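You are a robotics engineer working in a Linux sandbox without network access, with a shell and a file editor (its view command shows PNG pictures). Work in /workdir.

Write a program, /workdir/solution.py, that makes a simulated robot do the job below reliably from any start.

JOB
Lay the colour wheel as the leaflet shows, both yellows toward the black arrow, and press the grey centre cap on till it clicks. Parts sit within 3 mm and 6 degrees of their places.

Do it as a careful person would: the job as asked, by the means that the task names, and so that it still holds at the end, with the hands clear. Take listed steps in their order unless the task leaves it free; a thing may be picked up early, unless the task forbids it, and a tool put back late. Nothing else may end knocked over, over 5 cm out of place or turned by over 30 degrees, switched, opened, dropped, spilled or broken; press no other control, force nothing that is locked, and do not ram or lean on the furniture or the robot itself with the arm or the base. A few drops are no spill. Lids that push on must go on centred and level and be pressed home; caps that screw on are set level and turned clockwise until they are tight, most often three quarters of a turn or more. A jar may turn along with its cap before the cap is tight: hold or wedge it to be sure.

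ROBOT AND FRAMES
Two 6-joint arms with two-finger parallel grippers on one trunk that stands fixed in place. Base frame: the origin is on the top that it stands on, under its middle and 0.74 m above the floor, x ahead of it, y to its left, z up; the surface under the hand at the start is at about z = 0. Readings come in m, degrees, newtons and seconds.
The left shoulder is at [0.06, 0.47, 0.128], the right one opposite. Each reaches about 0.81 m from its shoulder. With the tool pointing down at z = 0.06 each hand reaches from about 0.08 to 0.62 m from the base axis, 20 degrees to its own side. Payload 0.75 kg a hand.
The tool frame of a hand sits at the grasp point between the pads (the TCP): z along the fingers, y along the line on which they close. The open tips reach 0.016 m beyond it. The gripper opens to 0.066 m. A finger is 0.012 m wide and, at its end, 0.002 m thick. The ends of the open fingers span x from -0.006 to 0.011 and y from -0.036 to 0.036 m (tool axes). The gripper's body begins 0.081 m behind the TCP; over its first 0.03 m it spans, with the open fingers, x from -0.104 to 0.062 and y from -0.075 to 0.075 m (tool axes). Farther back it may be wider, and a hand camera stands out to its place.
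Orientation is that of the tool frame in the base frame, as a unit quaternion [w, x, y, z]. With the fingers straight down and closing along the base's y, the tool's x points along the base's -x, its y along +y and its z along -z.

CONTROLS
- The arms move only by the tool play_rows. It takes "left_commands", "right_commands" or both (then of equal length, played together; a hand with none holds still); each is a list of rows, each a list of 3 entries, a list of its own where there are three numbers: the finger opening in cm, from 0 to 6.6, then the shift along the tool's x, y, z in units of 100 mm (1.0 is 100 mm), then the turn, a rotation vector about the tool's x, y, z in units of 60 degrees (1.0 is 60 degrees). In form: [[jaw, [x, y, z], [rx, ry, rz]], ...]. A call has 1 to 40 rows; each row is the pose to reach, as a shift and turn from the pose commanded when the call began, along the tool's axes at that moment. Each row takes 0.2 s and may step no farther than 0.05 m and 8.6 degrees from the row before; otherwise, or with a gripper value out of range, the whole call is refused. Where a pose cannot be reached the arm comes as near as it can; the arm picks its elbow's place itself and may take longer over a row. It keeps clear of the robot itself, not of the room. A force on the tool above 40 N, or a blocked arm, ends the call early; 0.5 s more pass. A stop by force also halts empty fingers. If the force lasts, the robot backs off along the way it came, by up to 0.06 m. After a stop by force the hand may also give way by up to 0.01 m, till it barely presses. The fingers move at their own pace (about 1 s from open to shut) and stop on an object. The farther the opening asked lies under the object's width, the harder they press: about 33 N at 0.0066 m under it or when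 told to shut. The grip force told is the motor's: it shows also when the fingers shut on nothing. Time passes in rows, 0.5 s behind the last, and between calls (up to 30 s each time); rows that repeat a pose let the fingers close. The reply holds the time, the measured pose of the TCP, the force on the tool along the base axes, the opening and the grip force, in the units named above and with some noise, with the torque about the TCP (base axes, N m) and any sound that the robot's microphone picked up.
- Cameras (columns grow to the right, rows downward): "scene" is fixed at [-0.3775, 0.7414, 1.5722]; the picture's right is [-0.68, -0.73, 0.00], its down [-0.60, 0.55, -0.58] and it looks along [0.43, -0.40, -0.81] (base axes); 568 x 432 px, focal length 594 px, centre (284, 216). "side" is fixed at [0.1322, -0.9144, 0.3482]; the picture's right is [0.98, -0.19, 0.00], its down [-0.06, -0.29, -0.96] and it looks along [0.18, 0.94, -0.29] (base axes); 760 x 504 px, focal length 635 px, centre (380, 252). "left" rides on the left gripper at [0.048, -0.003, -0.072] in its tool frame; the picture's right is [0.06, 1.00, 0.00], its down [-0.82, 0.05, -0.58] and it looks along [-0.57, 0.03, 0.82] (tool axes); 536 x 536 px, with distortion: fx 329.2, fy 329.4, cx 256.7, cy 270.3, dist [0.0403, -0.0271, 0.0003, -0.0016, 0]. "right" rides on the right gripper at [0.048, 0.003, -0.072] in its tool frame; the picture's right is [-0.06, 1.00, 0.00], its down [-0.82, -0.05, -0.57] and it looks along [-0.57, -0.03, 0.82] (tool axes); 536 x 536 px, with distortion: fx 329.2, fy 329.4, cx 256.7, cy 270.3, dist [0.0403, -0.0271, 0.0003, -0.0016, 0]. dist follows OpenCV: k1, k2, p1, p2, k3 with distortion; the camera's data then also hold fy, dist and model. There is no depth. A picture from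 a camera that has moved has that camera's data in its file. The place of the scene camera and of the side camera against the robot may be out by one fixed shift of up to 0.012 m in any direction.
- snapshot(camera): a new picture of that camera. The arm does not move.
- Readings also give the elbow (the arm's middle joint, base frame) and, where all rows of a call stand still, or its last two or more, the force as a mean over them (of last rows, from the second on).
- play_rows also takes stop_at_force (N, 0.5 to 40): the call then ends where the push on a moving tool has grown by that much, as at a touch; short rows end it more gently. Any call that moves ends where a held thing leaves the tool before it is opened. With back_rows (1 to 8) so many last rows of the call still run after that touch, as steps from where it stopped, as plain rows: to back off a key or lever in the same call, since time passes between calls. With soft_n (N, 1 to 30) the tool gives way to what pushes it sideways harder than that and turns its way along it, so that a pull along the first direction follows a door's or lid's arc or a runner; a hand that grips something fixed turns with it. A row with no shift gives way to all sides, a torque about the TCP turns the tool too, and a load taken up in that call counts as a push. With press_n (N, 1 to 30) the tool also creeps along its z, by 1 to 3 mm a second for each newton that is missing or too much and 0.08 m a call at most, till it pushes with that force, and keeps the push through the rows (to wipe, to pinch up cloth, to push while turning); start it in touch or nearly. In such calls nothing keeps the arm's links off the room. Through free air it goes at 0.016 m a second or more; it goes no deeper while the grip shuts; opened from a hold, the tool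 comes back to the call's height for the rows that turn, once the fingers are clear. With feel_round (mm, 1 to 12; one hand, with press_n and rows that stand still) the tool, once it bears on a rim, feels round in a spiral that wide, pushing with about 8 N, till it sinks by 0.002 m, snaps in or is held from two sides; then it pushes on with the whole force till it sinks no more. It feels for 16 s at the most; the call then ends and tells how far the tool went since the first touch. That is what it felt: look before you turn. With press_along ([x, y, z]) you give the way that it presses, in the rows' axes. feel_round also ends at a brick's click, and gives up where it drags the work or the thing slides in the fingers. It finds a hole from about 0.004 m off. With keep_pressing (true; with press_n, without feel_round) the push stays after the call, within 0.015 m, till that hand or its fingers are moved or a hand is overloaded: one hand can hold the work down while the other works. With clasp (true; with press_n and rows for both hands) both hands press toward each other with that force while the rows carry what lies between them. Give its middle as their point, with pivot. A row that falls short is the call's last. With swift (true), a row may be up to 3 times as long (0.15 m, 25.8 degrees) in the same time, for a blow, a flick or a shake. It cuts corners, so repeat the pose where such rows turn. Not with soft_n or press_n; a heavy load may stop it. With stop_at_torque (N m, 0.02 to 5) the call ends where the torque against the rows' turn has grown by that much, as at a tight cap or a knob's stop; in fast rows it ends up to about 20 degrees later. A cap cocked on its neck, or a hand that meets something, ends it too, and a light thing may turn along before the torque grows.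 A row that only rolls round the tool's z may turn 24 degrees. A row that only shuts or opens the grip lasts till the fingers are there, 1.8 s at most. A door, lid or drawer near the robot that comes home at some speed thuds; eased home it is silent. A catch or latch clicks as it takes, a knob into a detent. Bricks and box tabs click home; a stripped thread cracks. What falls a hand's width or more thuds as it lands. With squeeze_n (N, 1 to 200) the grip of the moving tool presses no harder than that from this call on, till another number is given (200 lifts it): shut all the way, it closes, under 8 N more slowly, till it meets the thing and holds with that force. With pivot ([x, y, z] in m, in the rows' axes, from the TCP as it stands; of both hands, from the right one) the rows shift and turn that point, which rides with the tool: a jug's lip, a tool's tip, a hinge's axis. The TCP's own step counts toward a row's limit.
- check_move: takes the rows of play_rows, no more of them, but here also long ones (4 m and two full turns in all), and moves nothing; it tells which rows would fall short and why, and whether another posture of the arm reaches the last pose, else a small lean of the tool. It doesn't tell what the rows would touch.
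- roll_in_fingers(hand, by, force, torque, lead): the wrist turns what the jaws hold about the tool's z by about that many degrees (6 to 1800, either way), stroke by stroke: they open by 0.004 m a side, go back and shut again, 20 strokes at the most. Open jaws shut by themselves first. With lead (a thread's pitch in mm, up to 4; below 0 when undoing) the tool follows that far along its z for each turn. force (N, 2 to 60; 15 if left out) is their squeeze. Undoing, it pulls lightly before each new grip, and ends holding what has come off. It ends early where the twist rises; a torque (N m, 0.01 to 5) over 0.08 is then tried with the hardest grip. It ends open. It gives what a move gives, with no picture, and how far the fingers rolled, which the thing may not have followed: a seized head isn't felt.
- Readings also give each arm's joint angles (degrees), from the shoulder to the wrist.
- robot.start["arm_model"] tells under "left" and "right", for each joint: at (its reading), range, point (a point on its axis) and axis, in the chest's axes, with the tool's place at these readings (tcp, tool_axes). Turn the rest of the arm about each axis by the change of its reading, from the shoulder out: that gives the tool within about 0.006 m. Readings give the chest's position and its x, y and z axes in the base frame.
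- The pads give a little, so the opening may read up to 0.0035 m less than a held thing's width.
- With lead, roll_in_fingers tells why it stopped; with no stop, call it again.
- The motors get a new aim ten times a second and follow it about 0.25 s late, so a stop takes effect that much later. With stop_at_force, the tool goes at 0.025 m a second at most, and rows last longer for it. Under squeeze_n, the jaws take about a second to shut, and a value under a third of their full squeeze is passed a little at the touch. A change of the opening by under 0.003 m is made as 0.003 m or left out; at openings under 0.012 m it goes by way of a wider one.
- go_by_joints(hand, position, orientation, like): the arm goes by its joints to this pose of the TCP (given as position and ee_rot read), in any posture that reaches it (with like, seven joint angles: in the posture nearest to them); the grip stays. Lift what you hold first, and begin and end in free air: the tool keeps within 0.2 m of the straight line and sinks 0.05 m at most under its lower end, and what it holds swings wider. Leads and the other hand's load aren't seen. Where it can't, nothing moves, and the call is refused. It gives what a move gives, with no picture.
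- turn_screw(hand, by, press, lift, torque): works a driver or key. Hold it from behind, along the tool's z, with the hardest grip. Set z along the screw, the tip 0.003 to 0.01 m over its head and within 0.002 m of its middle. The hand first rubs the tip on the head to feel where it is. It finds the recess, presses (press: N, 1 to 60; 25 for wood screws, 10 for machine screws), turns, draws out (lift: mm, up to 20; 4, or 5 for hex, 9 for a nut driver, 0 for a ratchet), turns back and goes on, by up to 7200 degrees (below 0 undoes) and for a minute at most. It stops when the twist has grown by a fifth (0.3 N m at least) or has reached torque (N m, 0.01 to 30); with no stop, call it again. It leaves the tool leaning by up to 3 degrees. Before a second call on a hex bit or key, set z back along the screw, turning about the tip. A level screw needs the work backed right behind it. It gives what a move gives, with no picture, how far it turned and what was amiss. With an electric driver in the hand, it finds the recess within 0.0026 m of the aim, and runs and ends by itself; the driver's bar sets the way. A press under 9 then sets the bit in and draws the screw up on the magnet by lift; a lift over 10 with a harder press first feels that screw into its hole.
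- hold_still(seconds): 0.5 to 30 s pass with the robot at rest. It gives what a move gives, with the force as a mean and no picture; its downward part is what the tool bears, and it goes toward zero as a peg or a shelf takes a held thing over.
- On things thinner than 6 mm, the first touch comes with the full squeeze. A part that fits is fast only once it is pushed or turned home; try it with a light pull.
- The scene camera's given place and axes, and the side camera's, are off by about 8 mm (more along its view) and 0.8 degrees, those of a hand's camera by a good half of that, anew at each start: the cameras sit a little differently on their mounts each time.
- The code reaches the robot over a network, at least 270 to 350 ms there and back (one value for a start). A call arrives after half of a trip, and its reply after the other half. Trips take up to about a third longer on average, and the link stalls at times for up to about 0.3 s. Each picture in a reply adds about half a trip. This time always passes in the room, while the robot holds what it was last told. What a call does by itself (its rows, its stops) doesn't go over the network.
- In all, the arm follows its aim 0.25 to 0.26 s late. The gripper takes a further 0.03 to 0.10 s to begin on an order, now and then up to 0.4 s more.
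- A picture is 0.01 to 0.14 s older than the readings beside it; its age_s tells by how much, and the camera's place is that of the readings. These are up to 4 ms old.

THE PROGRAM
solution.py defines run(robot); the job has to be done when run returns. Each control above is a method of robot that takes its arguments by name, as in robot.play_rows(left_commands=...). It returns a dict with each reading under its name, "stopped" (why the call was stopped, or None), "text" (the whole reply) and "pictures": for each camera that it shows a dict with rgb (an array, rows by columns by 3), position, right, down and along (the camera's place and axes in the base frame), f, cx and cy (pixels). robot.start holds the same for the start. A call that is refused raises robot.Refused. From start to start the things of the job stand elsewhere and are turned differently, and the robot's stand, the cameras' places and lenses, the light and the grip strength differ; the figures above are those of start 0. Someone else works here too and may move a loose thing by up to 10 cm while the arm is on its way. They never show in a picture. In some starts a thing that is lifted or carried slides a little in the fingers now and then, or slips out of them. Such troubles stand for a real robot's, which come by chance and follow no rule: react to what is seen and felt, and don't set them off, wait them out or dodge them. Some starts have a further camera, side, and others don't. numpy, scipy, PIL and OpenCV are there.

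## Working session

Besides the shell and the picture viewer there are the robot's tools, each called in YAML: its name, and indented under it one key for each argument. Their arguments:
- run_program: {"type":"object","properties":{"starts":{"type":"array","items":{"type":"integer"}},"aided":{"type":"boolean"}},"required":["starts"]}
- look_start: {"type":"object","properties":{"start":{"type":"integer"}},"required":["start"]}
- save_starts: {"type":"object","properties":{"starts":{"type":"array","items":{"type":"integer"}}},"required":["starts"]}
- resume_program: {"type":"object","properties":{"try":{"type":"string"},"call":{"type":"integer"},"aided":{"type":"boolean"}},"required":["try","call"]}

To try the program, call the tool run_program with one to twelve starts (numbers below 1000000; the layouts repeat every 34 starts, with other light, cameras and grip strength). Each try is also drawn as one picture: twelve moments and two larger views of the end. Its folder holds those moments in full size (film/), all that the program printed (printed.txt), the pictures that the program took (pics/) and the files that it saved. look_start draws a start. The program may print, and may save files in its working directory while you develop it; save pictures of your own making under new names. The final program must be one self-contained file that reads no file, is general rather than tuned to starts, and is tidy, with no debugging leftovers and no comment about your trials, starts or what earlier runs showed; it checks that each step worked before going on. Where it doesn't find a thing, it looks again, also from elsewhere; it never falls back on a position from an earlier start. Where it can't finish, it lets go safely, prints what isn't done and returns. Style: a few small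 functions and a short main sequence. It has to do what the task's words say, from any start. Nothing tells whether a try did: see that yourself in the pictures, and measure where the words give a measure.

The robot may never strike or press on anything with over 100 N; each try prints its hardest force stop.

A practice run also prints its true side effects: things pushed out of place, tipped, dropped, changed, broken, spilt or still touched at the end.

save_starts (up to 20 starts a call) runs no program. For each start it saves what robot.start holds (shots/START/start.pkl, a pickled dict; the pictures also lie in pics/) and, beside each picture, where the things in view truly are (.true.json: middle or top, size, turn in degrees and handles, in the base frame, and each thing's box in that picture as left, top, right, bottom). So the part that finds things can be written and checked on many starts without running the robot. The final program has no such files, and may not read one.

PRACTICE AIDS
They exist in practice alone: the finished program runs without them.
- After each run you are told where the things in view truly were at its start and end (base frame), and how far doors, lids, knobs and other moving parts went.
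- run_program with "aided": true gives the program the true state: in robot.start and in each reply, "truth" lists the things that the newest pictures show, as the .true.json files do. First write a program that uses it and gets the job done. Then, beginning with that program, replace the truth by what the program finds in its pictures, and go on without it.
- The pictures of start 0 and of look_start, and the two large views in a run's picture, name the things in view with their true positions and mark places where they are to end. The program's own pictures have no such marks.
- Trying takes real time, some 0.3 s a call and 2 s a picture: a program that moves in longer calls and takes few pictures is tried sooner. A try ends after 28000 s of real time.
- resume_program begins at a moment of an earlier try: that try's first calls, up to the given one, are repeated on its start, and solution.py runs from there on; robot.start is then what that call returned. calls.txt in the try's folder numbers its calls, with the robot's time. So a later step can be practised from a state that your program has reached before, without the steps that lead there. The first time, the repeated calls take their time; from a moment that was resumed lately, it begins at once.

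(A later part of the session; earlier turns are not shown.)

```bash
cd /workdir; cat src/a_geometry.py src/b_things.py src/c_camera.py src/d_arm.py
```

```text
"""Lay the colour wheel as the leaflet shows and press the centre cap on.

The arms first calibrate themselves on the board's pocket pattern. Every part is then found by its
outline, taken by its knob, dipped into its pocket with one corner first, and checked by the camera.
"""
from collections import namedtuple
from contextlib import suppress
from functools import cache, lru_cache
from itertools import accumulate, compress, count, product

import cv2
import numpy as np
from scipy.optimize import linear_sum_assignment
from scipy.spatial.transform import Rotation

X, Y, Z = np.eye(3)


# ---------------------------------------------------------------- poses (4 x 4; metres, degrees)

def turn(axis, degrees):
    return pose(cv2.Rodrigues(np.asarray(axis) * np.radians(degrees))[0])


def pose(rotation=np.eye(3), position=(0, 0, 0)):
    T = np.eye(4)
    T[:3, :3], T[:3, 3] = rotation, position
    return T


def shift(x=0.0, y=0.0, z=0.0):
    return pose(position=(x, y, z))


def flat(x, y, yaw, z=0.0):
    return shift(x, y, z) @ turn(Z, yaw)


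def level(T, z):
    return flat(*T[:2, 3], yaw_of(T), z)


def inv(T):
    return pose(T[:3, :3].T, -T[:3, :3].T @ T[:3, 3])


def apply(T, points):
    return np.asarray(points) @ T[:3, :3].T + T[:3, 3]


def from_vector(v):
    return shift(*v[:3]) @ turn(v[3:], 1.0)


def to_vector(T):
    return np.r_[T[:3, 3], Rotation.from_matrix(T[:3, :3]).as_rotvec(degrees=True)]


def yaw_of(T):
    return np.degrees(np.arctan2(T[1, 0], T[0, 0]))


def tilt_of(T):
    return np.degrees(np.arccos(np.clip(T[2, 2], -1, 1)))


def wrap(degrees):
    return (degrees + 180) % 360 - 180


def unit(v):
    return v / (np.linalg.norm(v, axis=-1, keepdims=True) + 1e-12)


def distance(A, B):
    """Horizontal distance between two poses."""
    return np.linalg.norm(A[:2, 3] - B[:2, 3])


def slopes(function, x):
    return np.stack([(function(x + 0.05 * e) - function(x - 0.05 * e)) / 0.1 for e in np.eye(len(x))], 1)


def at_height(points, z):
    return np.c_[points, np.full(len(points), z)]


def polar(radius, degrees):
    a = np.radians(np.atleast_1d(degrees))
    return np.c_[np.cos(a), np.sin(a)] * np.reshape(radius, (-1, 1))


def outward(outline):
    """Unit normals of the sides of an anticlockwise outline."""
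    side = unit(np.roll(outline, -1, 0) - outline)
    return np.c_[side[:, 1], -side[:, 0]]


def inset(outline, by):
    after = outward(outline)
    before = np.roll(after, 1, 0)
    return outline - by * (after + before) / (1 + (after * before).sum(1, keepdims=True))


def edges_of(outline, z, step=0.002):
    """Evenly spread points on an outline at height z, each with the direction of its side."""
    edges = []
    for a, b in zip(at_height(outline, z), at_height(np.roll(outline, -1, 0), z)):
        n = max(1, round(np.linalg.norm(b - a) / step))
        edges.append(np.c_[a + np.outer(np.arange(1, n + 1) / (n + 1), b - a), np.tile(unit(b - a), (n, 1))])
    return np.vstack(edges)


def moved(T, edges):
    return np.c_[apply(T, edges[:, :3]), edges[:, 3:] @ T[:3, :3].T]


def facing(edges, eye):
    """Above zero for the edges of upright sides that are turned toward the eye."""
    return np.cross(unit(eye - edges[:, :3]), edges[:, 3:])[:, 2]


def prism(outline, low, high):
    return np.vstack([at_height(outline, low), at_height(outline, high)])


# ---------------------------------------------------------------- the kit

# The board's frame lies on its top, at the pin, with y toward the arrow.
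BOARD_HALF, BOARD_TOP, POCKET_DEPTH, PIN_TOP = 0.1352, 0.022, 0.006, 0.016
CAP_SEAT, TABLE_SLACK = 0.006, 0.009
SQUARE = polar(BOARD_HALF * 2 ** 0.5, [45, 135, 225, 315])
PIN = prism(polar(0.003, range(0, 360, 45)), 0, PIN_TOP)
ARROW = np.array([[0, 0.1245, 0], [-0.002, 0.1235, 0], [0.002, 0.1235, 0], [0, 0.126, 0]])
KNOB = polar(0.00645, range(0, 360, 15))


class Shape:
    """A flat part with a knob. Its frame lies under the knob, with y away from the pin."""
    thick, height, width, grip, yaws = 0.010, 0.027, 0.013, 0.0195, range(0, 360, 6)
    slack = (0.002, 0.001, 0.002, 1, 3, 3)

    def __init__(self, cell, radius, leading):
        self.radius = radius
        self.outline, self.pocket = inset(cell, 0.0027) - [0, radius], inset(cell, 0.0022) - [0, radius]
        self.size = np.linalg.norm(self.outline, axis=1).max()
        self.top, self.foot = edges_of(self.outline, self.thick), edges_of(self.outline, 0)
        self.rim = edges_of(self.pocket, POCKET_DEPTH, 0.003)
        self.body, self.knob = prism(self.outline, 0, self.thick), prism(KNOB, self.thick, self.height)
        self.face = edges_of(inset(self.outline, 0.003), self.thick)[:, :3]
        ways = unit(self.pocket - self.outline)
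        self.corners = [flat(*self.outline[i], np.degrees(np.arctan2(*ways[i, ::-1]))) for i in leading]

    def solids(self, T):
        return [apply(T, self.body), apply(T, self.knob)]

    def edges(self, view, T):
        """The edges that the view can show of this shape at pose T; a pocket hides its foot."""
        eye, sunk = view.eye(T), np.clip(BOARD_TOP - T[2, 3], 0, POCKET_DEPTH) * (T[2, 3] > TABLE_SLACK)
        side = facing(self.top, eye) * (self.thick - sunk) * view.lens["f"] / np.linalg.norm(eye)
        body = np.vstack([self.top[(side < 0.7) | (side > 3.5)], moved(shift(z=sunk), self.foot[side >= 0.7])])
        body = body[view.shows(apply(T, body[:, :3]), [apply(T, self.knob)])]
        knob = cylinder_edges(KNOB, self.thick, self.height - 0.0017, eye)
        return np.vstack([body, knob[view.shows(apply(T, knob[:, :3]))]])


class Cap:
    """The round centre cap with its bevelled top. Its frame lies in its underside."""
    thick, height, width, grip, yaws = 0.013, 0.016, 0.024, 0.009, [0]
    radius, size, slack = 0, width / 2, (0.002, 0.002, 2, 0.01)
    outline = polar(size, range(0, 360, 10))
    top, body = edges_of(outline, thick), prism(outline, 0, height)
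    crown = edges_of(polar(0.009, range(0, 360, 10)), height)
    face = at_height(polar(0.005, range(0, 360, 20)), height)

    def solids(self, T):
        return [apply(T, self.body)]

    def edges(self, view, T):
        eye = view.eye(T)
        edges = cylinder_edges(self.outline, 0, self.thick, eye)
        edges = np.vstack([edges, self.crown]) if np.linalg.norm(eye) < 0.2 else edges
        return edges[view.shows(apply(T, edges[:, :3]))]


def cylinder_edges(circle, low, high, eye):
    near, far = edges_of(circle, low), edges_of(circle, high)
    beside = unit(np.array([-eye[1], eye[0]])) * np.linalg.norm(circle[0])
    sides = [[*(s * beside), z, 0, 0, s] for s in (1, -1) for z in np.linspace(low, high, 7)[1:-1]]
    sides = sides if np.hypot(*eye[:2]) > 0.2 * eye[2] else []
    return np.vstack([near[facing(near, eye) > 0], far[facing(far, eye) < 0], *sides])


KITE = Shape(polar([0, 0.0386, 0.0772, 0.0386], [0, 30, 90, 150]), 0.0363, (1, 3))
TRIANGLE = Shape(polar(0.0772, [30, 90, 150]), 0.0555, (1,))
SEGMENT = Shape(polar([0.0793] + [0.1172] * 5 + [0.0793], [75, 75, 82.5, 90, 97.5, 105, 105]), 0.0915, (0, 1, 5, 6))
CAP = Cap()

# The leaflet's wheel, clockwise from the arrow: each colour's name and hue.
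HUES = {"yellow": 53, "amber": 39, "orange": 23, "scarlet": 9, "red": -1, "magenta": -30, "violet": -78,
        "indigo": -116, "blue": -142, "teal": -180, "green": 134, "lime": 82}
RING = list(HUES)


class Part:
    def __init__(self, colour, kind, shape, clockwise=0, sunk=POCKET_DEPTH):
        self.name, self.colour, self.shape = f"{colour} {kind}", colour, shape
        self.seat = turn(Z, -clockwise) @ shift(0, shape.radius, -sunk)
        self.pose, self.seated, self.setbacks = None, False, 0


def list_steps():
    """The leaflet's steps: the inner six, the ring of twelve, the cap."""
    kites = [Part(RING[i], "kite", KITE, 30 * i) for i in (0, 4, 8)]
    triangles = [Part(RING[i], "triangle", TRIANGLE, 30 * i) for i in (2, 6, 10)]
    ring = [Part(colour, "segment", SEGMENT, 30 * i) for i, colour in enumerate(RING)]
    return kites + triangles, ring, [Part("grey", "cap", CAP, sunk=-CAP_SEAT)]


# ---------------------------------------------------------------- pictures

class View:
    """A hand camera's picture, the place it was taken from and the pixels that the fingers hide."""

    def __init__(self, picture, place, fingers=()):
        self.lens, self.place = picture, place
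        self.hidden = np.ones(picture["rgb"].shape[:2], np.uint8)
        self.hidden[3:-3, 3:-3] = 0
        for finger in fingers:
            self.hidden = self.blot(self.hidden, self.project(finger), 9)

    @property
    @lru_cache(1)
    def rgb(self):
        return cv2.GaussianBlur(self.lens["rgb"].astype(np.float32), (0, 0), 0.8)

    @property
    @lru_cache(1)
    def pale(self):
        return self.rgb.min(2)

    @property
    @lru_cache(1)
    def contrast(self):
        """The picture in colours scaled so that wood grain and noise count for little."""
        steps = np.vstack([cv2.Sobel(self.rgb, -1, *d)[self.hidden == 0][::7] / 8 for d in ((1, 0), (0, 1))])
        for _ in range(3):
            W = np.linalg.inv(np.linalg.cholesky(steps.T @ steps / len(steps) + 0.15 * np.eye(3)))
            size = np.linalg.norm(steps @ W.T, axis=1)
            steps = steps[size <= np.percentile(size, 88)]
        return (self.rgb @ W.T).astype(np.float32)

    def project(self, points):
        P = apply(inv(self.place), points)
        x, y = (P[..., i] / np.maximum(P[..., 2], 1e-3) for i in (0, 1))
        k1, k2, p1, p2, _ = self.lens["dist"]
        r = np.minimum(x * x + y * y, 2.0)
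        a, b = np.clip(x, -1.5, 1.5), np.clip(y, -1.5, 1.5)
        u = x * (1 + k1 * r + k2 * r * r) + 2 * p1 * a * b + p2 * (r + 2 * a * a)
        v = y * (1 + k1 * r + k2 * r * r) + 2 * p2 * a * b + p1 * (r + 2 * b * b)
        pixels = np.stack([u * self.lens["f"] + self.lens["cx"], v * self.lens["fy"] + self.lens["cy"]], -1)
        return np.clip(pixels, -9000, 9000).astype(np.float32)

    @staticmethod
    def blot(mask, polygon, margin):
        corners = [np.round(polygon).astype(np.int32)]
        return cv2.polylines(cv2.fillPoly(mask.copy(), corners, 1), corners, True, 1, margin)

    def shows(self, points, solids=()):
        """Which points lie in the picture, clear of the fingers and of these convex solids."""
        mask = self.hidden
        for solid in solids:
            mask = self.blot(mask, cv2.convexHull(self.project(solid))[:, 0], 4)
        u, v = np.moveaxis(np.round(self.project(points)).astype(int), -1, 0)
        return mask[v.clip(0, mask.shape[0] - 1), u.clip(0, mask.shape[1] - 1)] == 0

    def eye(self, T):
        """The camera's position in the frame T."""
        return apply(inv(T), self.place[:3, 3])

    def colours(self, points):
        return sample(self.rgb, self.project(points)[None])[0]

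    def from_above(self, image, T, half, pixel):
        """The xy plane of T drawn to scale (columns along x, rows along y), and where it is seen."""
        steps = np.arange(-round(half / pixel), round(half / pixel) + 1) * pixel
        x, y = np.meshgrid(steps, steps)
        points = apply(T, np.dstack([x, y, 0 * x]))
        return sample(image, self.project(points)), self.shows(points)


def sample(image, pixels):
    pixels = np.ascontiguousarray(pixels, np.float32)
    return cv2.remap(image, pixels, None, cv2.INTER_LINEAR, borderMode=cv2.BORDER_REPLICATE)


def find_edges(view, image, edges, reach):
    """For edges (point, direction), the nearest clear step in the image within reach pixels.

    In a grey image the step has to go to dark on the edge's left. Gives the steps' pixels, the
    edges' normals in the picture and whether a step was found."""
    start = view.project(edges[:, :3]).astype(float)
    along = unit(view.project(edges[:, :3] + 5e-4 * edges[:, 3:]) - start)
    left = np.c_[along[:, 1], -along[:, 0]]
    s = np.arange(-reach - 1, reach + 1.01, 0.5)
    line = start[:, None] + left[:, None] * s[:, None]
    profile = sum(sample(image, line + k * along[:, None]) for k in (-1.5, 0, 1.5)) / 3
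    step = profile[:, :-2] - profile[:, 2:]
    step = np.linalg.norm(step, axis=2) if image.ndim == 3 else step
    before, here, after, s = step[:, :-2], step[:, 1:-1], step[:, 2:], s[2:-2]
    merit = np.where((here >= before) & (here >= after), here, 0) * np.exp(-0.7 * (s / reach) ** 2)
    best = np.arange(len(start)), merit.argmax(1)
    bend = np.minimum(before[best] - 2 * here[best] + after[best], -1e-6)
    offset = s[best[1]] + np.clip(0.25 * (before[best] - after[best]) / bend, -0.5, 0.5)
    return start + left * offset[:, None], left, merit[best] > 2.5


def fit(view, image, guess, model, leeway, reaches=(6, 4, 2.5, 1.5)):
    """The pose near the guess that lays a model's edges on the picture's, and the share that fits.

    model(T) gives the edges to be seen at pose T. leeway holds how far the guess may be off:
    sideways and in height (m), in tilt and in yaw (degrees), or along and about each axis.
    In the share, the edges that tell much about the pose count for more."""
    scale = leeway if len(leeway) == 6 else np.repeat(leeway, (2, 1, 2, 1))
    change, share = np.zeros(6), 0.0
    for reach in reaches:
        T = guess @ from_vector(change * scale)
        edges = model(T)
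        if len(edges) < 12:
            return guess, 0.0
        steps, normals, found = find_edges(view, image, moved(T, edges), reach)

        def misses(c):
            return ((view.project(apply(guess @ from_vector(c * scale), edges[:, :3])) - steps) * normals).sum(1)

        J = slopes(misses, change)
        for _ in range(5):
            miss = misses(change)
            weight = found / (1 + (4 * miss / reach) ** 2) ** 2 / (0.4 + reach / 3) ** 2
            change -= np.linalg.solve(J.T @ (J * weight[:, None]) + np.eye(6), J.T @ (weight * miss) + change)
        leverage = (J @ np.linalg.inv(J.T @ J + np.eye(6)) * J).sum(1)
        share = np.average(found & (abs(misses(change)) < 0.8), weights=leverage ** 0.5)
    return guess @ from_vector(change * scale), share


def best_fit(view, image, guess, model, leeway):
    """The best of a fit from close by and of fits from farther off."""
    best = guess, 0.0
    for first in (3, 1, 0):
        found = fit(view, image, guess, model, leeway, (12, 7, 4, 2.5, 2, 1.5)[first:])
        best = found if found[1] > best[1] else best
        if best[1] > 0.93:
            break
    return best


# ---------------------------------------------------------------- the arms

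UPPER_ARM, FOREARM, HAND = 0.3059, 0.3, 0.1997
LOWEST, HIGHEST = np.array([-170, -88, 16, -170, 15, -171]), np.array([170, 79, 162, 170, 122, 171])
OPEN = 0.066
# One finger's outline as the hand camera sees it (tool frame, y from its pad).
FINGER = np.array([[18, 100, -30], [18, 22, -30], [9, 1.5, 16], [9, 0, 16], [-1, 0, 16], [-27, 7, -55],
                   [-27, 100, -55]]) / 1000
# How far an arm may differ from its readings: joint zeros, bending, its base, its camera's mount.
ARM_LEEWAY = np.r_[1.5, 1.5, 1.5, 3, 3, 3, 1, 1, 1, [0.006] * 3, 0.4, 0.4, 0.01, 0.004, 0.004, 0.006, [0.5] * 3]
STIFFNESS = np.radians([63, 220, 320, 50, 115, 7])
QUIVER = np.array([[0.35, 0, 0, 0, 0, 0.3], [0, 0, 0, 0, 0.55, 0], [-0.35, 0, 0, 0, 0, -0.3], [0, 0, 0, 0, -0.55, 0]])
DITHER = np.array([0.65, 2.0, -1.45, 0.7, -0.8, 0.7])


class Stopped(Exception):
    """A move ended before its last row."""


def forward(q):
    elbow = turn(Z, q[0]) @ turn(Y, q[1]) @ shift(z=UPPER_ARM) @ turn(Y, q[2])
    return elbow @ shift(z=FOREARM) @ turn(Z, q[3]) @ turn(Y, q[4]) @ turn(Z, q[5]) @ shift(z=HAND)


def inverse(T):
    """Joint angles for a tool pose in the shoulder's frame; out of reach, the arm is stretched."""
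    wrist = T[:3, 3] - HAND * T[:3, 2]
    elbow = np.arccos(np.clip((wrist @ wrist - UPPER_ARM ** 2 - FOREARM ** 2) / (2 * UPPER_ARM * FOREARM), -1, 1))
    shoulder = (np.arctan2(np.hypot(*wrist[:2]), wrist[2])
                - np.arctan2(FOREARM * np.sin(elbow), UPPER_ARM + FOREARM * np.cos(elbow)))
    q = np.degrees([np.arctan2(wrist[1], wrist[0]), shoulder, elbow])
    W = turn(Y, -q[1] - q[2]) @ turn(Z, -q[0]) @ T
    return np.r_[q, np.degrees([np.arctan2(W[1, 2], W[0, 2]), np.arccos(W[2, 2]), np.arctan2(W[2, 1], -W[2, 0])])]


def short_steps(a, b):
    """Joint angles on the way from a to b, each near enough to the last for one row."""
    for n in count(int(abs(b - a).max() / 8) + 1):
        way = np.linspace(a, b, n + 1)
        steps = np.array([to_vector(inv(forward(p)) @ forward(q)) for p, q in zip(way, way[1:])])
        if np.linalg.norm(steps[:, :3], axis=1).max() < 0.04 and np.linalg.norm(steps[:, 3:], axis=1).max() < 8:
            return way[1:]


def loads(q):
    """The weight on the shoulder, elbow and wrist, as shares of the most they bear."""
    upper, fore, hand = np.sin(np.radians([q[1], q[1] + q[2], q[1] + q[2] + q[4]]))
    return np.array([0.55 * upper + 0.35 * fore + 0.1 * hand, 0.75 * fore + 0.25 * hand, hand])


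def droop(q):
    """By how much the soft joints hang below their command."""
    shoulder, elbow, _ = loads(q)
    return np.array([0, 1.5 * shoulder, 0.55 * elbow, 0, 0, 0])


def friction(q):
    """By how much the moving joints trail their command."""
    return np.array([0.2, 0.3 + 0.7 * loads(q)[0], 0.35, 0.15, 0.3, 0.15])


def drawn_in(q, share):
    """A posture so far on the way to one with the hand high, upright and near the shoulder."""
    return q + share * (np.array([q[0], 5, 88, 0, 87, q[5]]) - q)


def down(x, y, z, yaw, lean=0.0):
    """A tool pose with the fingers down; a lean swings their tips toward the camera's side."""
    return flat(x, y, yaw, z) @ turn(Y, 180 + lean)


def camera_pose(picture):
    axes = np.stack([picture["right"], picture["down"], picture["along"]], 1)
    return pose(Rotation.from_matrix(axes).as_matrix(), picture["position"])


def fingers(tool, gap):
    return [apply(tool, (FINGER + [0, gap / 2, 0]) * [1, side, 1]) for side in (1, -1)]


class Arm:
    """One arm. Joint angles are those of its readings; poses are true ones, once it is calibrated."""

    def __init__(self, robot, hand):
        self.robot, self.hand, self.side = robot, hand, 1 if hand == "left" else -1
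        self.shoulder = shift(0.06, 0.47 * self.side, 0.128)
        self.errors, self.trim, self.jaw = np.zeros(len(ARM_LEEWAY)), np.zeros(6), OPEN
        self.heard = ""
        self.read(robot.start)
        self.mount = inv(self.shoulder @ forward(self.q)) @ camera_pose(robot.start["pictures"][hand])
        self.take_command()

    def bent(self, q, errors):
        bending = errors[6:9] * loads(q)
        return errors[:6] + [0, bending[0], bending[1], 0, bending[2], 0]

    def tool(self, q=None, errors=None):
        q, errors = self.q if q is None else q, self.errors if errors is None else errors
        return self.shoulder @ from_vector(errors[9:15]) @ forward(q + self.bent(q, errors))

    def camera(self, errors=None):
        """The camera's pose in the tool's frame."""
        return self.mount @ from_vector((self.errors if errors is None else errors)[15:])

    def joints(self, T):
        q = inverse(inv(self.shoulder @ from_vector(self.errors[9:15])) @ T)
        q = q - self.bent(q - self.errors[:6], self.errors)
        return q

    def reaches(self, T):
        q = self.joints(T)
        return bool(np.all((q > LOWEST) & (q < HIGHEST)))

    def read(self, reply):
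        w, x, y, z = reply[self.hand + "_ee_rot"]
        self.q = inverse(inv(self.shoulder) @ pose(Rotation.from_quat([x, y, z, w]).as_matrix(),
                                                   reply[self.hand + "_position"]))
        self.gap, self.reply = reply[self.hand + "_finger_gap"], reply
        self.heard += "".join(line for line in reply["text"].splitlines() if line.startswith("heard"))

    def take_command(self):
        """Rows count from the pose last commanded: make that a known one, where the arm now is."""
        self.command = self.q - droop(self.q)
        T = self.shoulder @ forward(self.command)
        x, y, z, w = Rotation.from_matrix(T[:3, :3]).as_quat()
        with suppress(self.robot.Refused):
            self.read(self.robot.go_by_joints(hand=self.hand, position=T[:3, 3].tolist(), orientation=[w, x, y, z],
                                              like=self.reply[self.hand + "_joint angles"]))

    def play(self, path, **options):
        """Go through these joint angles, a row each, or more rows where the step is long."""
        aims = [self.command] + [q - droop(q) + self.trim for q in path]
        rows = [q for a, b in zip(aims, aims[1:]) for q in short_steps(a, b)]
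        for i in range(0, len(rows), 22):
            steps = [to_vector(inv(forward(self.command)) @ forward(q)) for q in rows[i:i + 22]]
            commands = [[self.jaw * 100, (v[:3] * 10).tolist(), (v[3:] / 60).tolist()] for v in steps]
            self.read(self.robot.play_rows(**{self.hand + "_commands": commands}, **options))
            self.command = rows[i:i + 22][-1]
            if self.reply["stopped"] or "out of reach" in self.reply["text"]:
                reason = self.reply["stopped"] or "out of reach"
                log('STOP', reason, [l for l in self.reply["text"].split("\n") if not l.startswith(("left", "right", "chest", "time")) or "reach" in l], self.q, rows[i:i + 22][-1])
                self.take_command()
                raise Stopped(reason)

    def settle(self, T, within=0.002, tries=4):
        """Go to a pose; a fading dither frees the joints from their friction."""
        q = self.joints(T)
        for _ in range(tries):
            self.play([q + DITHER * (-1) ** (k + 1) * (1 - k / 11) for k in range(12)])
            self.trim = np.clip(self.trim + 0.6 * (q - self.q), -1, 1)
            miss = self.tool()[:3, 3] - T[:3, 3]
            if np.linalg.norm(miss * [1, 1, 0.4]) < within:
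                return

    def slide(self, T, step=0.006):
        """Go straight to a pose nearby, each joint led by its friction."""
        start = self.tool()
        way = to_vector(inv(start) @ T)
        rows = int(max(np.linalg.norm(way[:3]) / step, np.linalg.norm(way[3:]) / 3)) + 2
        path = np.array([self.joints(start @ from_vector(way * share)) for share in np.linspace(0, 1, rows)])
        lead = friction(self.q) * np.clip(np.diff(path, axis=0) * rows / 0.2, -1, 1)
        self.play([*path[1:] + lead, path[-1] + lead[-1], path[-1]])

    def pushing(self, T, held, force):
        """The joint command that has a held thing, at pose T, push with a force (N)."""
        q = self.joints(T @ inv(held))
        levers = np.degrees(slopes(lambda q: (self.tool(q) @ held)[:3, 3], q))
        return q + force @ levers / STIFFNESS

    def wriggle(self, path, sinking):
        """Go along a path in touch with something; the base and the wrist quiver against the friction."""
        lead = friction(self.q) * np.clip(np.diff([self.q, *path], axis=0) / 0.03, -1, 1)
        lead[:, 1] = sinking * friction(self.q)[1]
        self.play([*path + lead + [QUIVER[k % 4] for k in range(len(path))], path[-1]])

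    def set_jaw(self, opening):
        self.jaw = opening
        self.play([self.command + droop(self.q) - self.trim] * 2)

    def look(self):
        picture = self.robot.snapshot(camera=self.hand)["pictures"][self.hand]
        self.q = inverse(inv(self.shoulder) @ camera_pose(picture) @ inv(self.mount))
        return View(picture, self.tool() @ self.camera(), fingers(self.tool(), self.gap))

    def around(self, heading, radius, z, lean=0.0):
        """A pose at a heading (outward from straight ahead) and distance from the shoulder."""
        x, y = self.shoulder[:2, 3] + polar(radius, heading * self.side)[0]
        return down(x, y, z, heading * self.side, lean)

    def swing(self, T):
        """Go to a pose by the joints and come to rest."""
        self.play([self.joints(T)] * 3)

    def rise(self):
        """From low over the table, draw the hand up and in."""
        if self.tool()[2, 3] < 0.15:
            self.play([drawn_in(self.q, 0.7)])

    def park(self):
        self.swing(self.around(30, 0.28, 0.3, 15))
```

```bash
cd /workdir; cat src/e_board.py src/f_finding.py src/g_table.py
```

```text
# ---------------------------------------------------------------- the board and the calibration

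BOARD_LEEWAY = (0.003, 0.001, 0.3, 1)


class Board:
    def __init__(self, parts):
        self.parts, self.pose = parts, None

    def edges(self, view, T, solids=()):
        """Edges from the pale top to something darker: its sides, the pockets, the parts in them."""
        eye, seated = view.eye(T), [p for p in self.parts if p.seated]
        rims, tops = [edges_of(SQUARE[::-1], 0, 0.005)], [np.zeros((0, 6))]
        for part in self.parts:
            rim, top = moved(part.seat, part.shape.rim), moved(part.seat, part.shape.top[::2])
            rims.append(rim[facing(rim, eye) > 0.1] if part.seated else rim)
            tops.append(top[(facing(top, eye) < 0) & part.seated])
        rims, tops = np.vstack(rims), np.vstack(tops)
        solids = [*solids, apply(T, PIN)] + [apply(T @ p.seat, p.shape.knob) for p in seated]
        above = [apply(T @ p.seat, at_height(inset(p.shape.outline, 0.001), p.shape.thick)) for p in seated]
        return np.vstack([rims[view.shows(apply(T, rims[:, :3]), solids + above)],
                          tops[view.shows(apply(T, tops[:, :3]), solids)]])

    def refine(self, view, T, share, solids=()):
        """Between seated parts the top lies in shadow; there a poor fit is bettered by the colours."""
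        if share > 0.65 or not any(part.seated for part in self.parts):
            return T, share
        found = fit(view, view.contrast, T, lambda T: self.edges(view, T, solids), BOARD_LEEWAY, (2.5, 1.5))
        return found if found[1] > share else (T, share)

    def follow(self, view, solids):
        """The board's pose, if it has moved little, and the share of its edges that fit."""
        T, share = best_fit(view, view.pale, self.pose, lambda T: self.edges(view, T, solids), BOARD_LEEWAY)
        return self.refine(view, T, share, solids)

    def pattern(self, yaw, pixel):
        """The pockets as a template, dark on pale."""
        half = round(0.128 / pixel)
        image = np.ones((2 * half + 1,) * 2, np.float32)
        for part in self.parts:
            corners = apply(turn(Z, yaw) @ part.seat, at_height(part.shape.pocket, 0))[:, :2] / pixel + half
            cv2.fillPoly(image, [np.round(corners * 16).astype(np.int32)], 0, cv2.LINE_8, 4)
        image -= cv2.GaussianBlur(image, (0, 0), 4)
        return image / np.linalg.norm(image)

    def search(self, view, guess, reach, yaws, scales=(1.0,)):
        """Match the pockets' pattern within reach of the guess, then fit all edges to the picture."""
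        pixel, best = 0.002, (-np.inf, guess)
        for scale in scales:
            image, seen = view.from_above(view.pale, guess, (0.128 + reach) * scale, pixel * scale)
            image, seen = np.log(image + 20), seen.astype(np.float32)
            image = (image - cv2.GaussianBlur(image * seen, (0, 0), 4) / (cv2.GaussianBlur(seen, (0, 0), 4) + 1e-3)) * seen
            for yaw in yaws:
                scores = cv2.matchTemplate(image, self.pattern(yaw, pixel), cv2.TM_CCORR)
                _, score, _, at = cv2.minMaxLoc(scores)
                if score > best[0]:
                    T = guess @ flat(*(np.array(at) - (len(scores) - 1) / 2) * pixel * scale, yaw)
                    T[:3, 3] += (T[:3, 3] - view.place[:3, 3]) * (1 / scale - 1)
                    best = score, T
        T, share = fit(view, view.pale, best[1], lambda T: self.edges(view, T), (0.01, 0.01, 5, 5), (8, 6, 4, 3, 2, 1.5))
        return self.refine(view, T, share)


def find_board(arm, board):
    """Find the pockets; their pattern tells the board's turn up to a third of a circle."""
    for x, y, yaw in ((0.24, 0, 0), (0.25, 0.1, -15), (0.2, -0.05, 0), (0.33, 0.15, -30), (0.15, 0.15, 0)):
        arm.swing(down(x, y * arm.side, 0.27, yaw * arm.side, 5))
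        view = arm.look()
        T, share = board.search(view, flat(x + 0.12, 0, 0, BOARD_TOP), 0.24, range(0, 120, 3), (0.93, 1, 1.07))
        if share > 0.5:
            board.pose = T
            return True
    return False


def board_viewpoints(arm, board, number):
    """Reachable places to see the board from, as unlike one another as can be, in a short round."""
    toward = unit((arm.shoulder[:3, 3] - board.pose[:3, 3]) * [1, 1, 0])
    choices = []
    for yaw, lean, roll, far in product(range(0, 360, 20), (-12, 8, 28), (-18, 0, 18), (0.11, 0.2)):
        T = down(0, 0, 0, yaw, lean) @ turn(X, roll)
        T[:3, 3] = board.pose[:3, 3] + 0.04 * toward - far * (T[:3, :3] @ unit(np.array([-0.45, 0, 0.9])))
        if arm.reaches(T) and arm.joints(T)[2] > 35 and T[2, 3] > 0.105 and T[0, 3] < board.pose[0, 3] + 0.03:
            choices.append(arm.joints(T))
    chosen = [arm.q]
    while choices and len(chosen) <= number:
        gaps = np.linalg.norm((np.array(choices)[:, None] - chosen) * [3, 3, 2, 3, 3, 1], axis=2).min(1)
        chosen.append(choices.pop(gaps.argmax()))
    return sorted(chosen[1:], key=lambda q: q[5])


def fingertips(views):
    """Inner columns and top rows of the open fingers: the two patches that stay dark in all views."""
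    bright = np.percentile([view.rgb[..., 0].copy() for view in views], 80, axis=0)
    dark = cv2.morphologyEx((bright < 0.45 * np.median(bright[:150])).astype(np.uint8), cv2.MORPH_OPEN, np.ones((3, 3)))
    boxes = cv2.connectedComponentsWithStats(dark)[2][1:].tolist()
    left, right = sorted(sorted(boxes, key=lambda box: -box[4])[:2])
    return np.array([left[0] + left[2], right[0], left[1], right[1]]) - 0.5


def solve_errors(arm, board, sightings, tips, board_known):
    """Fit the arm's errors and the board's place to sightings (joint angles, board in the camera)."""
    start, probe = flat(*board.pose[:2, 3], yaw_of(board.pose), BOARD_TOP), sightings[0][2]

    def place(x):
        return start @ flat(x[0] / 100, x[1] / 100, x[2])

    def misses(x):
        errors = x[3:] * ARM_LEEWAY
        camera = arm.camera(errors)
        found = [to_vector(inv(arm.tool(q, errors)) @ place(x) @ inv(camera @ seen)) / np.repeat([4e-4, 0.08], 3)
                 for q, seen, _ in sightings] + [x[3:], x[:3] * (30 if board_known else 0.1)]
        if tips is not None:
            right, left = (probe.project(finger) for finger in fingers(probe.place @ inv(camera), OPEN))
            found.append(([left[4, 0], right[4, 0], left[3, 1], right[3, 1]] - tips) / 1.5)
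        return np.concatenate(found)

    x = np.r_[0, 0, 0, arm.errors / ARM_LEEWAY]
    for _ in range(5):
        miss, weight = misses(x), np.ones(len(misses(x)))
        weight[:6 * len(sightings)] = (1 + miss[:6 * len(sightings)] ** 2 / 9) ** -0.5
        x -= np.linalg.lstsq(slopes(misses, x) * weight[:, None], miss * weight, rcond=None)[0]
    arm.errors, board.pose = x[3:] * ARM_LEEWAY, place(x)


def calibrate(arm, board, board_known):
    """Learn where the arm and its camera truly are from many views of the board."""
    sightings, views = [], []
    for q in board_viewpoints(arm, board, 12):
        arm.play([q])
        arm.settle(arm.tool(q), tries=1)
        views.append(arm.look())
        T, share = board.search(views[-1], board.pose, 0.06, range(-9, 10, 3), (0.88, 0.94, 1, 1.06, 1.12))
        if share > 0.5:
            sightings.append((arm.q, inv(views[-1].place) @ T, views[-1]))
            solve_errors(arm, board, sightings, None, board_known)
    if len(sightings) < 5:
        return None
    solve_errors(arm, board, sightings, fingertips(views), board_known)
    return sightings


def turn_to_arrow(board, sightings):
    """Of the three turns that fit the pockets, take the one with the black arrow ahead."""
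    def darkness(third):
        shades = []
        for _, seen, view in sightings:
            T = view.place @ seen @ turn(Z, third)
            arrow, beside = apply(T, ARROW), apply(T, ARROW + [0.035, 0, 0])
            if view.shows(np.vstack([arrow, beside])).all():
                shades.append(1 - view.colours(arrow).mean() / view.colours(beside).mean())
        return np.median(shades) if shades else 0.25

    board.pose = board.pose @ turn(Z, max((0, 120, 240), key=darkness))


# ---------------------------------------------------------------- finding the parts

Sighting = namedtuple("Sighting", "shape pose weight doubts")
PIXEL = 0.002


def locate(view, shape, guess, leeway=(0.002, 0.003, 3, 3)):
    """The shape's pose near a guess, and the share of its edges that fit."""
    return best_fit(view, view.contrast, guess, lambda T: shape.edges(view, T), leeway)


def edge_field(view, plane, half):
    """For each place on a plane, the doubled direction of the edge there, if there is one."""
    image, seen = view.from_above(view.contrast, plane, half, PIXEL / 2)
    image = cv2.GaussianBlur(image, (0, 0), 1)
    gx, gy = (cv2.Sobel(image, -1, *d) / 8 for d in ((1, 0), (0, 1)))
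    xx, yy, xy = (gx * gx).sum(2), (gy * gy).sum(2), (gx * gy).sum(2)
    field = np.dstack([yy - xx, -2 * xy]) * (seen / (xx + yy + 9))[..., None]
    return np.ascontiguousarray(cv2.GaussianBlur(field, (0, 0), 1)[::2, ::2], np.float32)


def outline_matches(field, shape, yaws, least, number):
    """The best few places (x, y from the field's middle, yaw, score) for the shape's top outline."""
    half = int(shape.size / PIXEL) + 1
    padded, scores = np.pad(field, ((half, half), (half, half), (0, 0))), []
    for yaw in yaws:
        edges, template = moved(turn(Z, yaw), shape.top), np.zeros((2 * half + 1, 2 * half + 1, 2), np.float32)
        column, row = (np.round(edges[:, :2] / PIXEL).astype(int) + half).T
        np.add.at(template, (row, column), np.c_[edges[:, 3] ** 2 - edges[:, 4] ** 2, 2 * edges[:, 3] * edges[:, 4]])
        scores.append(cv2.matchTemplate(padded, template, cv2.TM_CCORR) / len(edges))
    scores = np.array(scores)
    best = scores.max(0)
    peaks = np.argwhere((best == cv2.dilate(best, np.ones((7, 7)))) & (best > least))
    peaks = sorted(peaks.tolist(), key=lambda at: -best[tuple(at)])[:number]
    middle = (len(field) - 1) / 2
    return [((c - middle) * PIXEL, (r - middle) * PIXEL, yaws[scores[:, r, c].argmax()], best[r, c]) for r, c in peaks]


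@cache
def printed(word):
    """A segment's label as it is printed, in pixels of half a millimetre."""
    ink = cv2.putText(np.zeros((140, 700), np.uint8), word.upper(), (10, 100), cv2.FONT_HERSHEY_SIMPLEX, 3, 255, 10)
    x, y, w, h = cv2.boundingRect(ink)
    across = min(39, round(9.5 * w / h))
    up = round(0.88 * across * h / w)
    ink = cv2.resize(ink[y:y + h, x:x + w], (2 * across + 1, 2 * up + 1), interpolation=cv2.INTER_AREA)
    ink = cv2.GaussianBlur(np.pad(ink.astype(np.float32), ((12 - up,), (43 - across,))), (0, 0), 1.6)
    return -ink if word in ("yellow", "amber", "orange", "lime") else ink


def read_label(view, T):
    """How much the label of the segment at pose T looks like each colour's name."""
    x, y = np.meshgrid(0.0004 + np.arange(43, -44, -1) / 2000, 0.014 + np.arange(-12, 13) / 2000)
    points = apply(T, np.dstack([x, y, 0 * x + SEGMENT.thick]))
    seen = view.shows(points, [apply(T, SEGMENT.knob)])

    def letters(image):
        image = image - image[seen].sum() / max(1, seen.sum())
        return unit((image - 0.7 * (image * seen).mean(1, keepdims=True))[seen])

    label = letters(sample(view.rgb.mean(2), view.project(points)))
    return {word: seen.mean() * (label @ letters(printed(word))) for word in RING}


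def doubts_about(view, shape, T):
    """For each colour, how much speaks against it; None if no such thing lies at pose T."""
    points = apply(T, shape.face)
    colours = view.colours(points)[view.shows(points)]
    if len(colours) < 0.3 * len(points):
        return None
    r, g, b = face = np.median(colours, 0)
    shading = np.clip(colours @ face / (face @ face + 1), 0.8, 1.25)
    if np.median(np.linalg.norm(colours - np.outer(shading, face), axis=1)) > 0.14 * np.linalg.norm(face):
        return None
    if shape is CAP:
        grey = np.ptp(face) < 0.25 * face.max() and 0.3 < face.max() / np.median(view.rgb[:200, :, 0]) < 1.1
        return {"grey": 0.0} if grey else None
    knob = apply(T, [[0, 0, shape.height]])
    if view.shows(knob)[0] and np.linalg.norm(view.colours(knob) - face) < 25:
        return None
    hue, clipped = np.degrees(np.arctan2(3 ** 0.5 * (g - b), 2 * r - g - b)), face.max() > 248
    label = read_label(view, T) if shape is SEGMENT else dict.fromkeys(RING, 0)
    slack = {colour: (16 if clipped else 9) if -10 < HUES[colour] < 60 else 18 for colour in RING}
    return {colour: min(12, (wrap(hue - HUES[colour]) / slack[colour]) ** 2) + 8 * (max(label.values()) - label[colour])
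            for colour in RING}


def has_knob(view, sighting):
    """An empty pocket has a part's outline, but no knob."""
    def knob(T):
        return cylinder_edges(KNOB, Shape.thick, Shape.height - 0.0017, view.eye(T))

    return sighting.shape is CAP or fit(view, view.contrast, sighting.pose, knob, (0.001, 0.001, 1, 1), (3, 1.5))[1] > 0.6


def sightings_in(view, shapes, around, reach, yaws=None, leeway=(0.005, 0.004, 0.7, 5), least=0.5):
    """Things of these shapes that lie within reach of a pose, in its plane."""
    found, fields = [], {}
    for shape in shapes:
        if shape.thick not in fields:
            fields[shape.thick] = edge_field(view, around @ shift(z=shape.thick), reach + max(s.size for s in shapes))
        matches = outline_matches(fields[shape.thick], shape, yaws or shape.yaws, least, 4 + int(40 * reach))
        for x, y, yaw, score in matches:
            T = around @ flat(x, y, yaw)
            if max(abs(x), abs(y)) > reach or doubts_about(view, shape, T) is None:
                continue
            pixels = 0.0016 * view.lens["f"] / np.linalg.norm(view.eye(T))
            T, share = fit(view, view.contrast, T, lambda T: shape.edges(view, T), leeway, (1 + 2 * pixels, 1 + pixels, 2, 1.5))
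            doubts = doubts_about(view, shape, T)
            if share > 0.5 and doubts:
                found.append(Sighting(shape, T, score * share, doubts))
    return found


# ---------------------------------------------------------------- the table as a whole

LEAFLET_HALF, LEAFLET_HEIGHT, LEAFLET_LEAN = 0.21, 0.3, 28
SURVEY = ([(heading, 0.44, 0.27, 8) for heading in (-62, -43, -24, -5, 14)]
          + [(heading, 0.33, 0.28, 12) for heading in (18, -8, -34, -60, -86)]
          + [(heading, 0.23, 0.27, 18) for heading in (-95, -60, -25, 10)])


def column(x, y, radius, height):
    return np.vstack([at_height(polar(radius, range(0, 360, 15)) + [x, y], z) for z in np.arange(0, height, 0.02)])


class Table:
    """All that is known of the scene."""

    def __init__(self, robot):
        self.steps = list_steps()
        self.parts = sum(self.steps, [])
        self.board = Board(self.parts[:-1])
        self.arms = [Arm(robot, hand) for hand in ("left", "right")]
        self.leaflet, self.grip, self.working = None, None, list(self.arms)
        bases = [column(*arm.shoulder[:2, 3], *size) for arm in self.arms for size in ((0.1, 0.03), (0.075, 0.2))]
        self.obstacles = np.vstack([column(0, 0, 0.055, 0.13), *bases])

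    def use(self, arm):
        """Have the other arm wait out of the way."""
        for other in self.working:
            if other is not arm:
                other.rise()
                other.park()
        self.working = [arm]

    def find_leaflet(self, views):
        """The leaflet leans back behind the board; its foot is a white line on the table."""
        middle, pixel, white, seen = shift(*self.board.pose[:2, 3] + [0.21, 0]), 0.004, 0, 0
        for view in views:
            image, shown = view.from_above(view.pale / (view.rgb.max(2) + 1), middle, 0.36, pixel)
            white, seen = white + ((image > 0.7) - 0.5) * shown, seen + shown

        def match(yaw):
            strip = np.zeros((121, 121), np.float32)
            for front, beyond, value in ((-0.016, 0.02, -1), (0, 0, 1.5)):
                corners = np.c_[[front, 0.012, 0.012, front], np.array([-1, -1, 1, 1]) * (LEAFLET_HALF + beyond)]
                corners = apply(turn(Z, yaw), at_height(corners, 0))[:, :2] / pixel + 60
                cv2.fillPoly(strip, [np.round(corners).astype(np.int32)], value)
            _, score, _, at = cv2.minMaxLoc(cv2.matchTemplate(np.float32(white / (seen + 1)), strip, cv2.TM_CCORR))
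            return score, *(np.array(at) - 30) * pixel, yaw

        self.leaflet = middle @ flat(*max(map(match, range(-30, 31, 2)))[1:])
        sheet = list(product([0], np.linspace(-1, 1, 29) * LEAFLET_HALF, np.linspace(0, LEAFLET_HEIGHT, 21)))
        self.obstacles = np.vstack([self.obstacles, apply(self.leaflet @ turn(Y, LEAFLET_LEAN), sheet)])

    def behind_leaflet(self, view, T):
        corners = list(product([0], [-LEAFLET_HALF, LEAFLET_HALF], [0.004, LEAFLET_HEIGHT]))
        sheet = apply(self.leaflet @ turn(Y, LEAFLET_LEAN + 5), corners)
        return apply(inv(self.leaflet), T[:3, 3])[0] > 0 and not view.shows(T[None, :3, 3], [sheet])[0]

    def over_board(self, T):
        return abs(apply(inv(self.board.pose), T[:3, 3])[:2]).max() < BOARD_HALF

    def loose(self):
        return [part for part in self.parts if not part.seated]

    def on_table(self, view):
        """The loose things that a view shows on the table top."""
        ahead = view.place[:3, 3] - view.place[:3, 2] * view.place[2, 3] / view.place[2, 2]
        shapes = list(dict.fromkeys(part.shape for part in self.loose()))
        return [s for s in sightings_in(view, shapes, shift(*ahead[:2]), 0.25)
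                if not self.over_board(s.pose) and not self.behind_leaflet(view, s.pose)]

    def on_board(self, view, shape):
        """The loose things of this shape that a view shows on the board."""
        taken = [self.board.pose @ part.seat for part in self.parts if part.seated]
        found = sightings_in(view, [shape], self.board.pose, BOARD_HALF + 0.02, leeway=(0.005, 0.008, 8, 5), least=0.4)
        return [s for s in found if all(np.linalg.norm((s.pose - T)[:3, 3]) > 0.012 for T in taken) and has_knob(view, s)]

    def identify(self, sightings):
        """Merge the sightings and give each loose part the thing that suits it best."""
        groups, parts = [], self.loose()
        for s in sorted(sightings, key=lambda s: -s.weight):
            group = next((g for g in groups if distance(g[0].pose, s.pose) < 0.022), None)
            if group is None:
                groups.append([s])
            elif group[0].shape is s.shape:
                group.append(s)

        def merit(part, group):
            if group[0].shape is not part.shape:
                return 0
            weights = [s.weight for s in group]
            doubt = np.average([s.doubts[part.colour] for s in group], weights=weights)
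            expected = part.pose is not None and distance(part.pose, group[0].pose) < 0.015
            return max(0, 8 * max(weights) + min(2, sum(weights)) + 2 * expected - 1 - doubt)

        merits = np.array([[merit(part, group) for group in groups] for part in parts])
        for i, j in zip(*linear_sum_assignment(merits, maximize=True)):
            if merits[i, j] > 0:
                parts[i].pose = groups[j][0].pose

    def look_around(self, arm, aside=0, near=None):
        """Views of all that lies within the arm's reach, or of what lies near a pose."""
        self.use(arm)
        places, views = [arm.around(*place) @ turn(Z, aside) for place in SURVEY], []
        if near is not None:
            places = sorted(places, key=lambda T: distance(T @ shift(-0.04), near))[:5]
        arm.rise()
        for T in filter(arm.reaches, places):
            arm.swing(T)
            views.append(arm.look())
        return views
```

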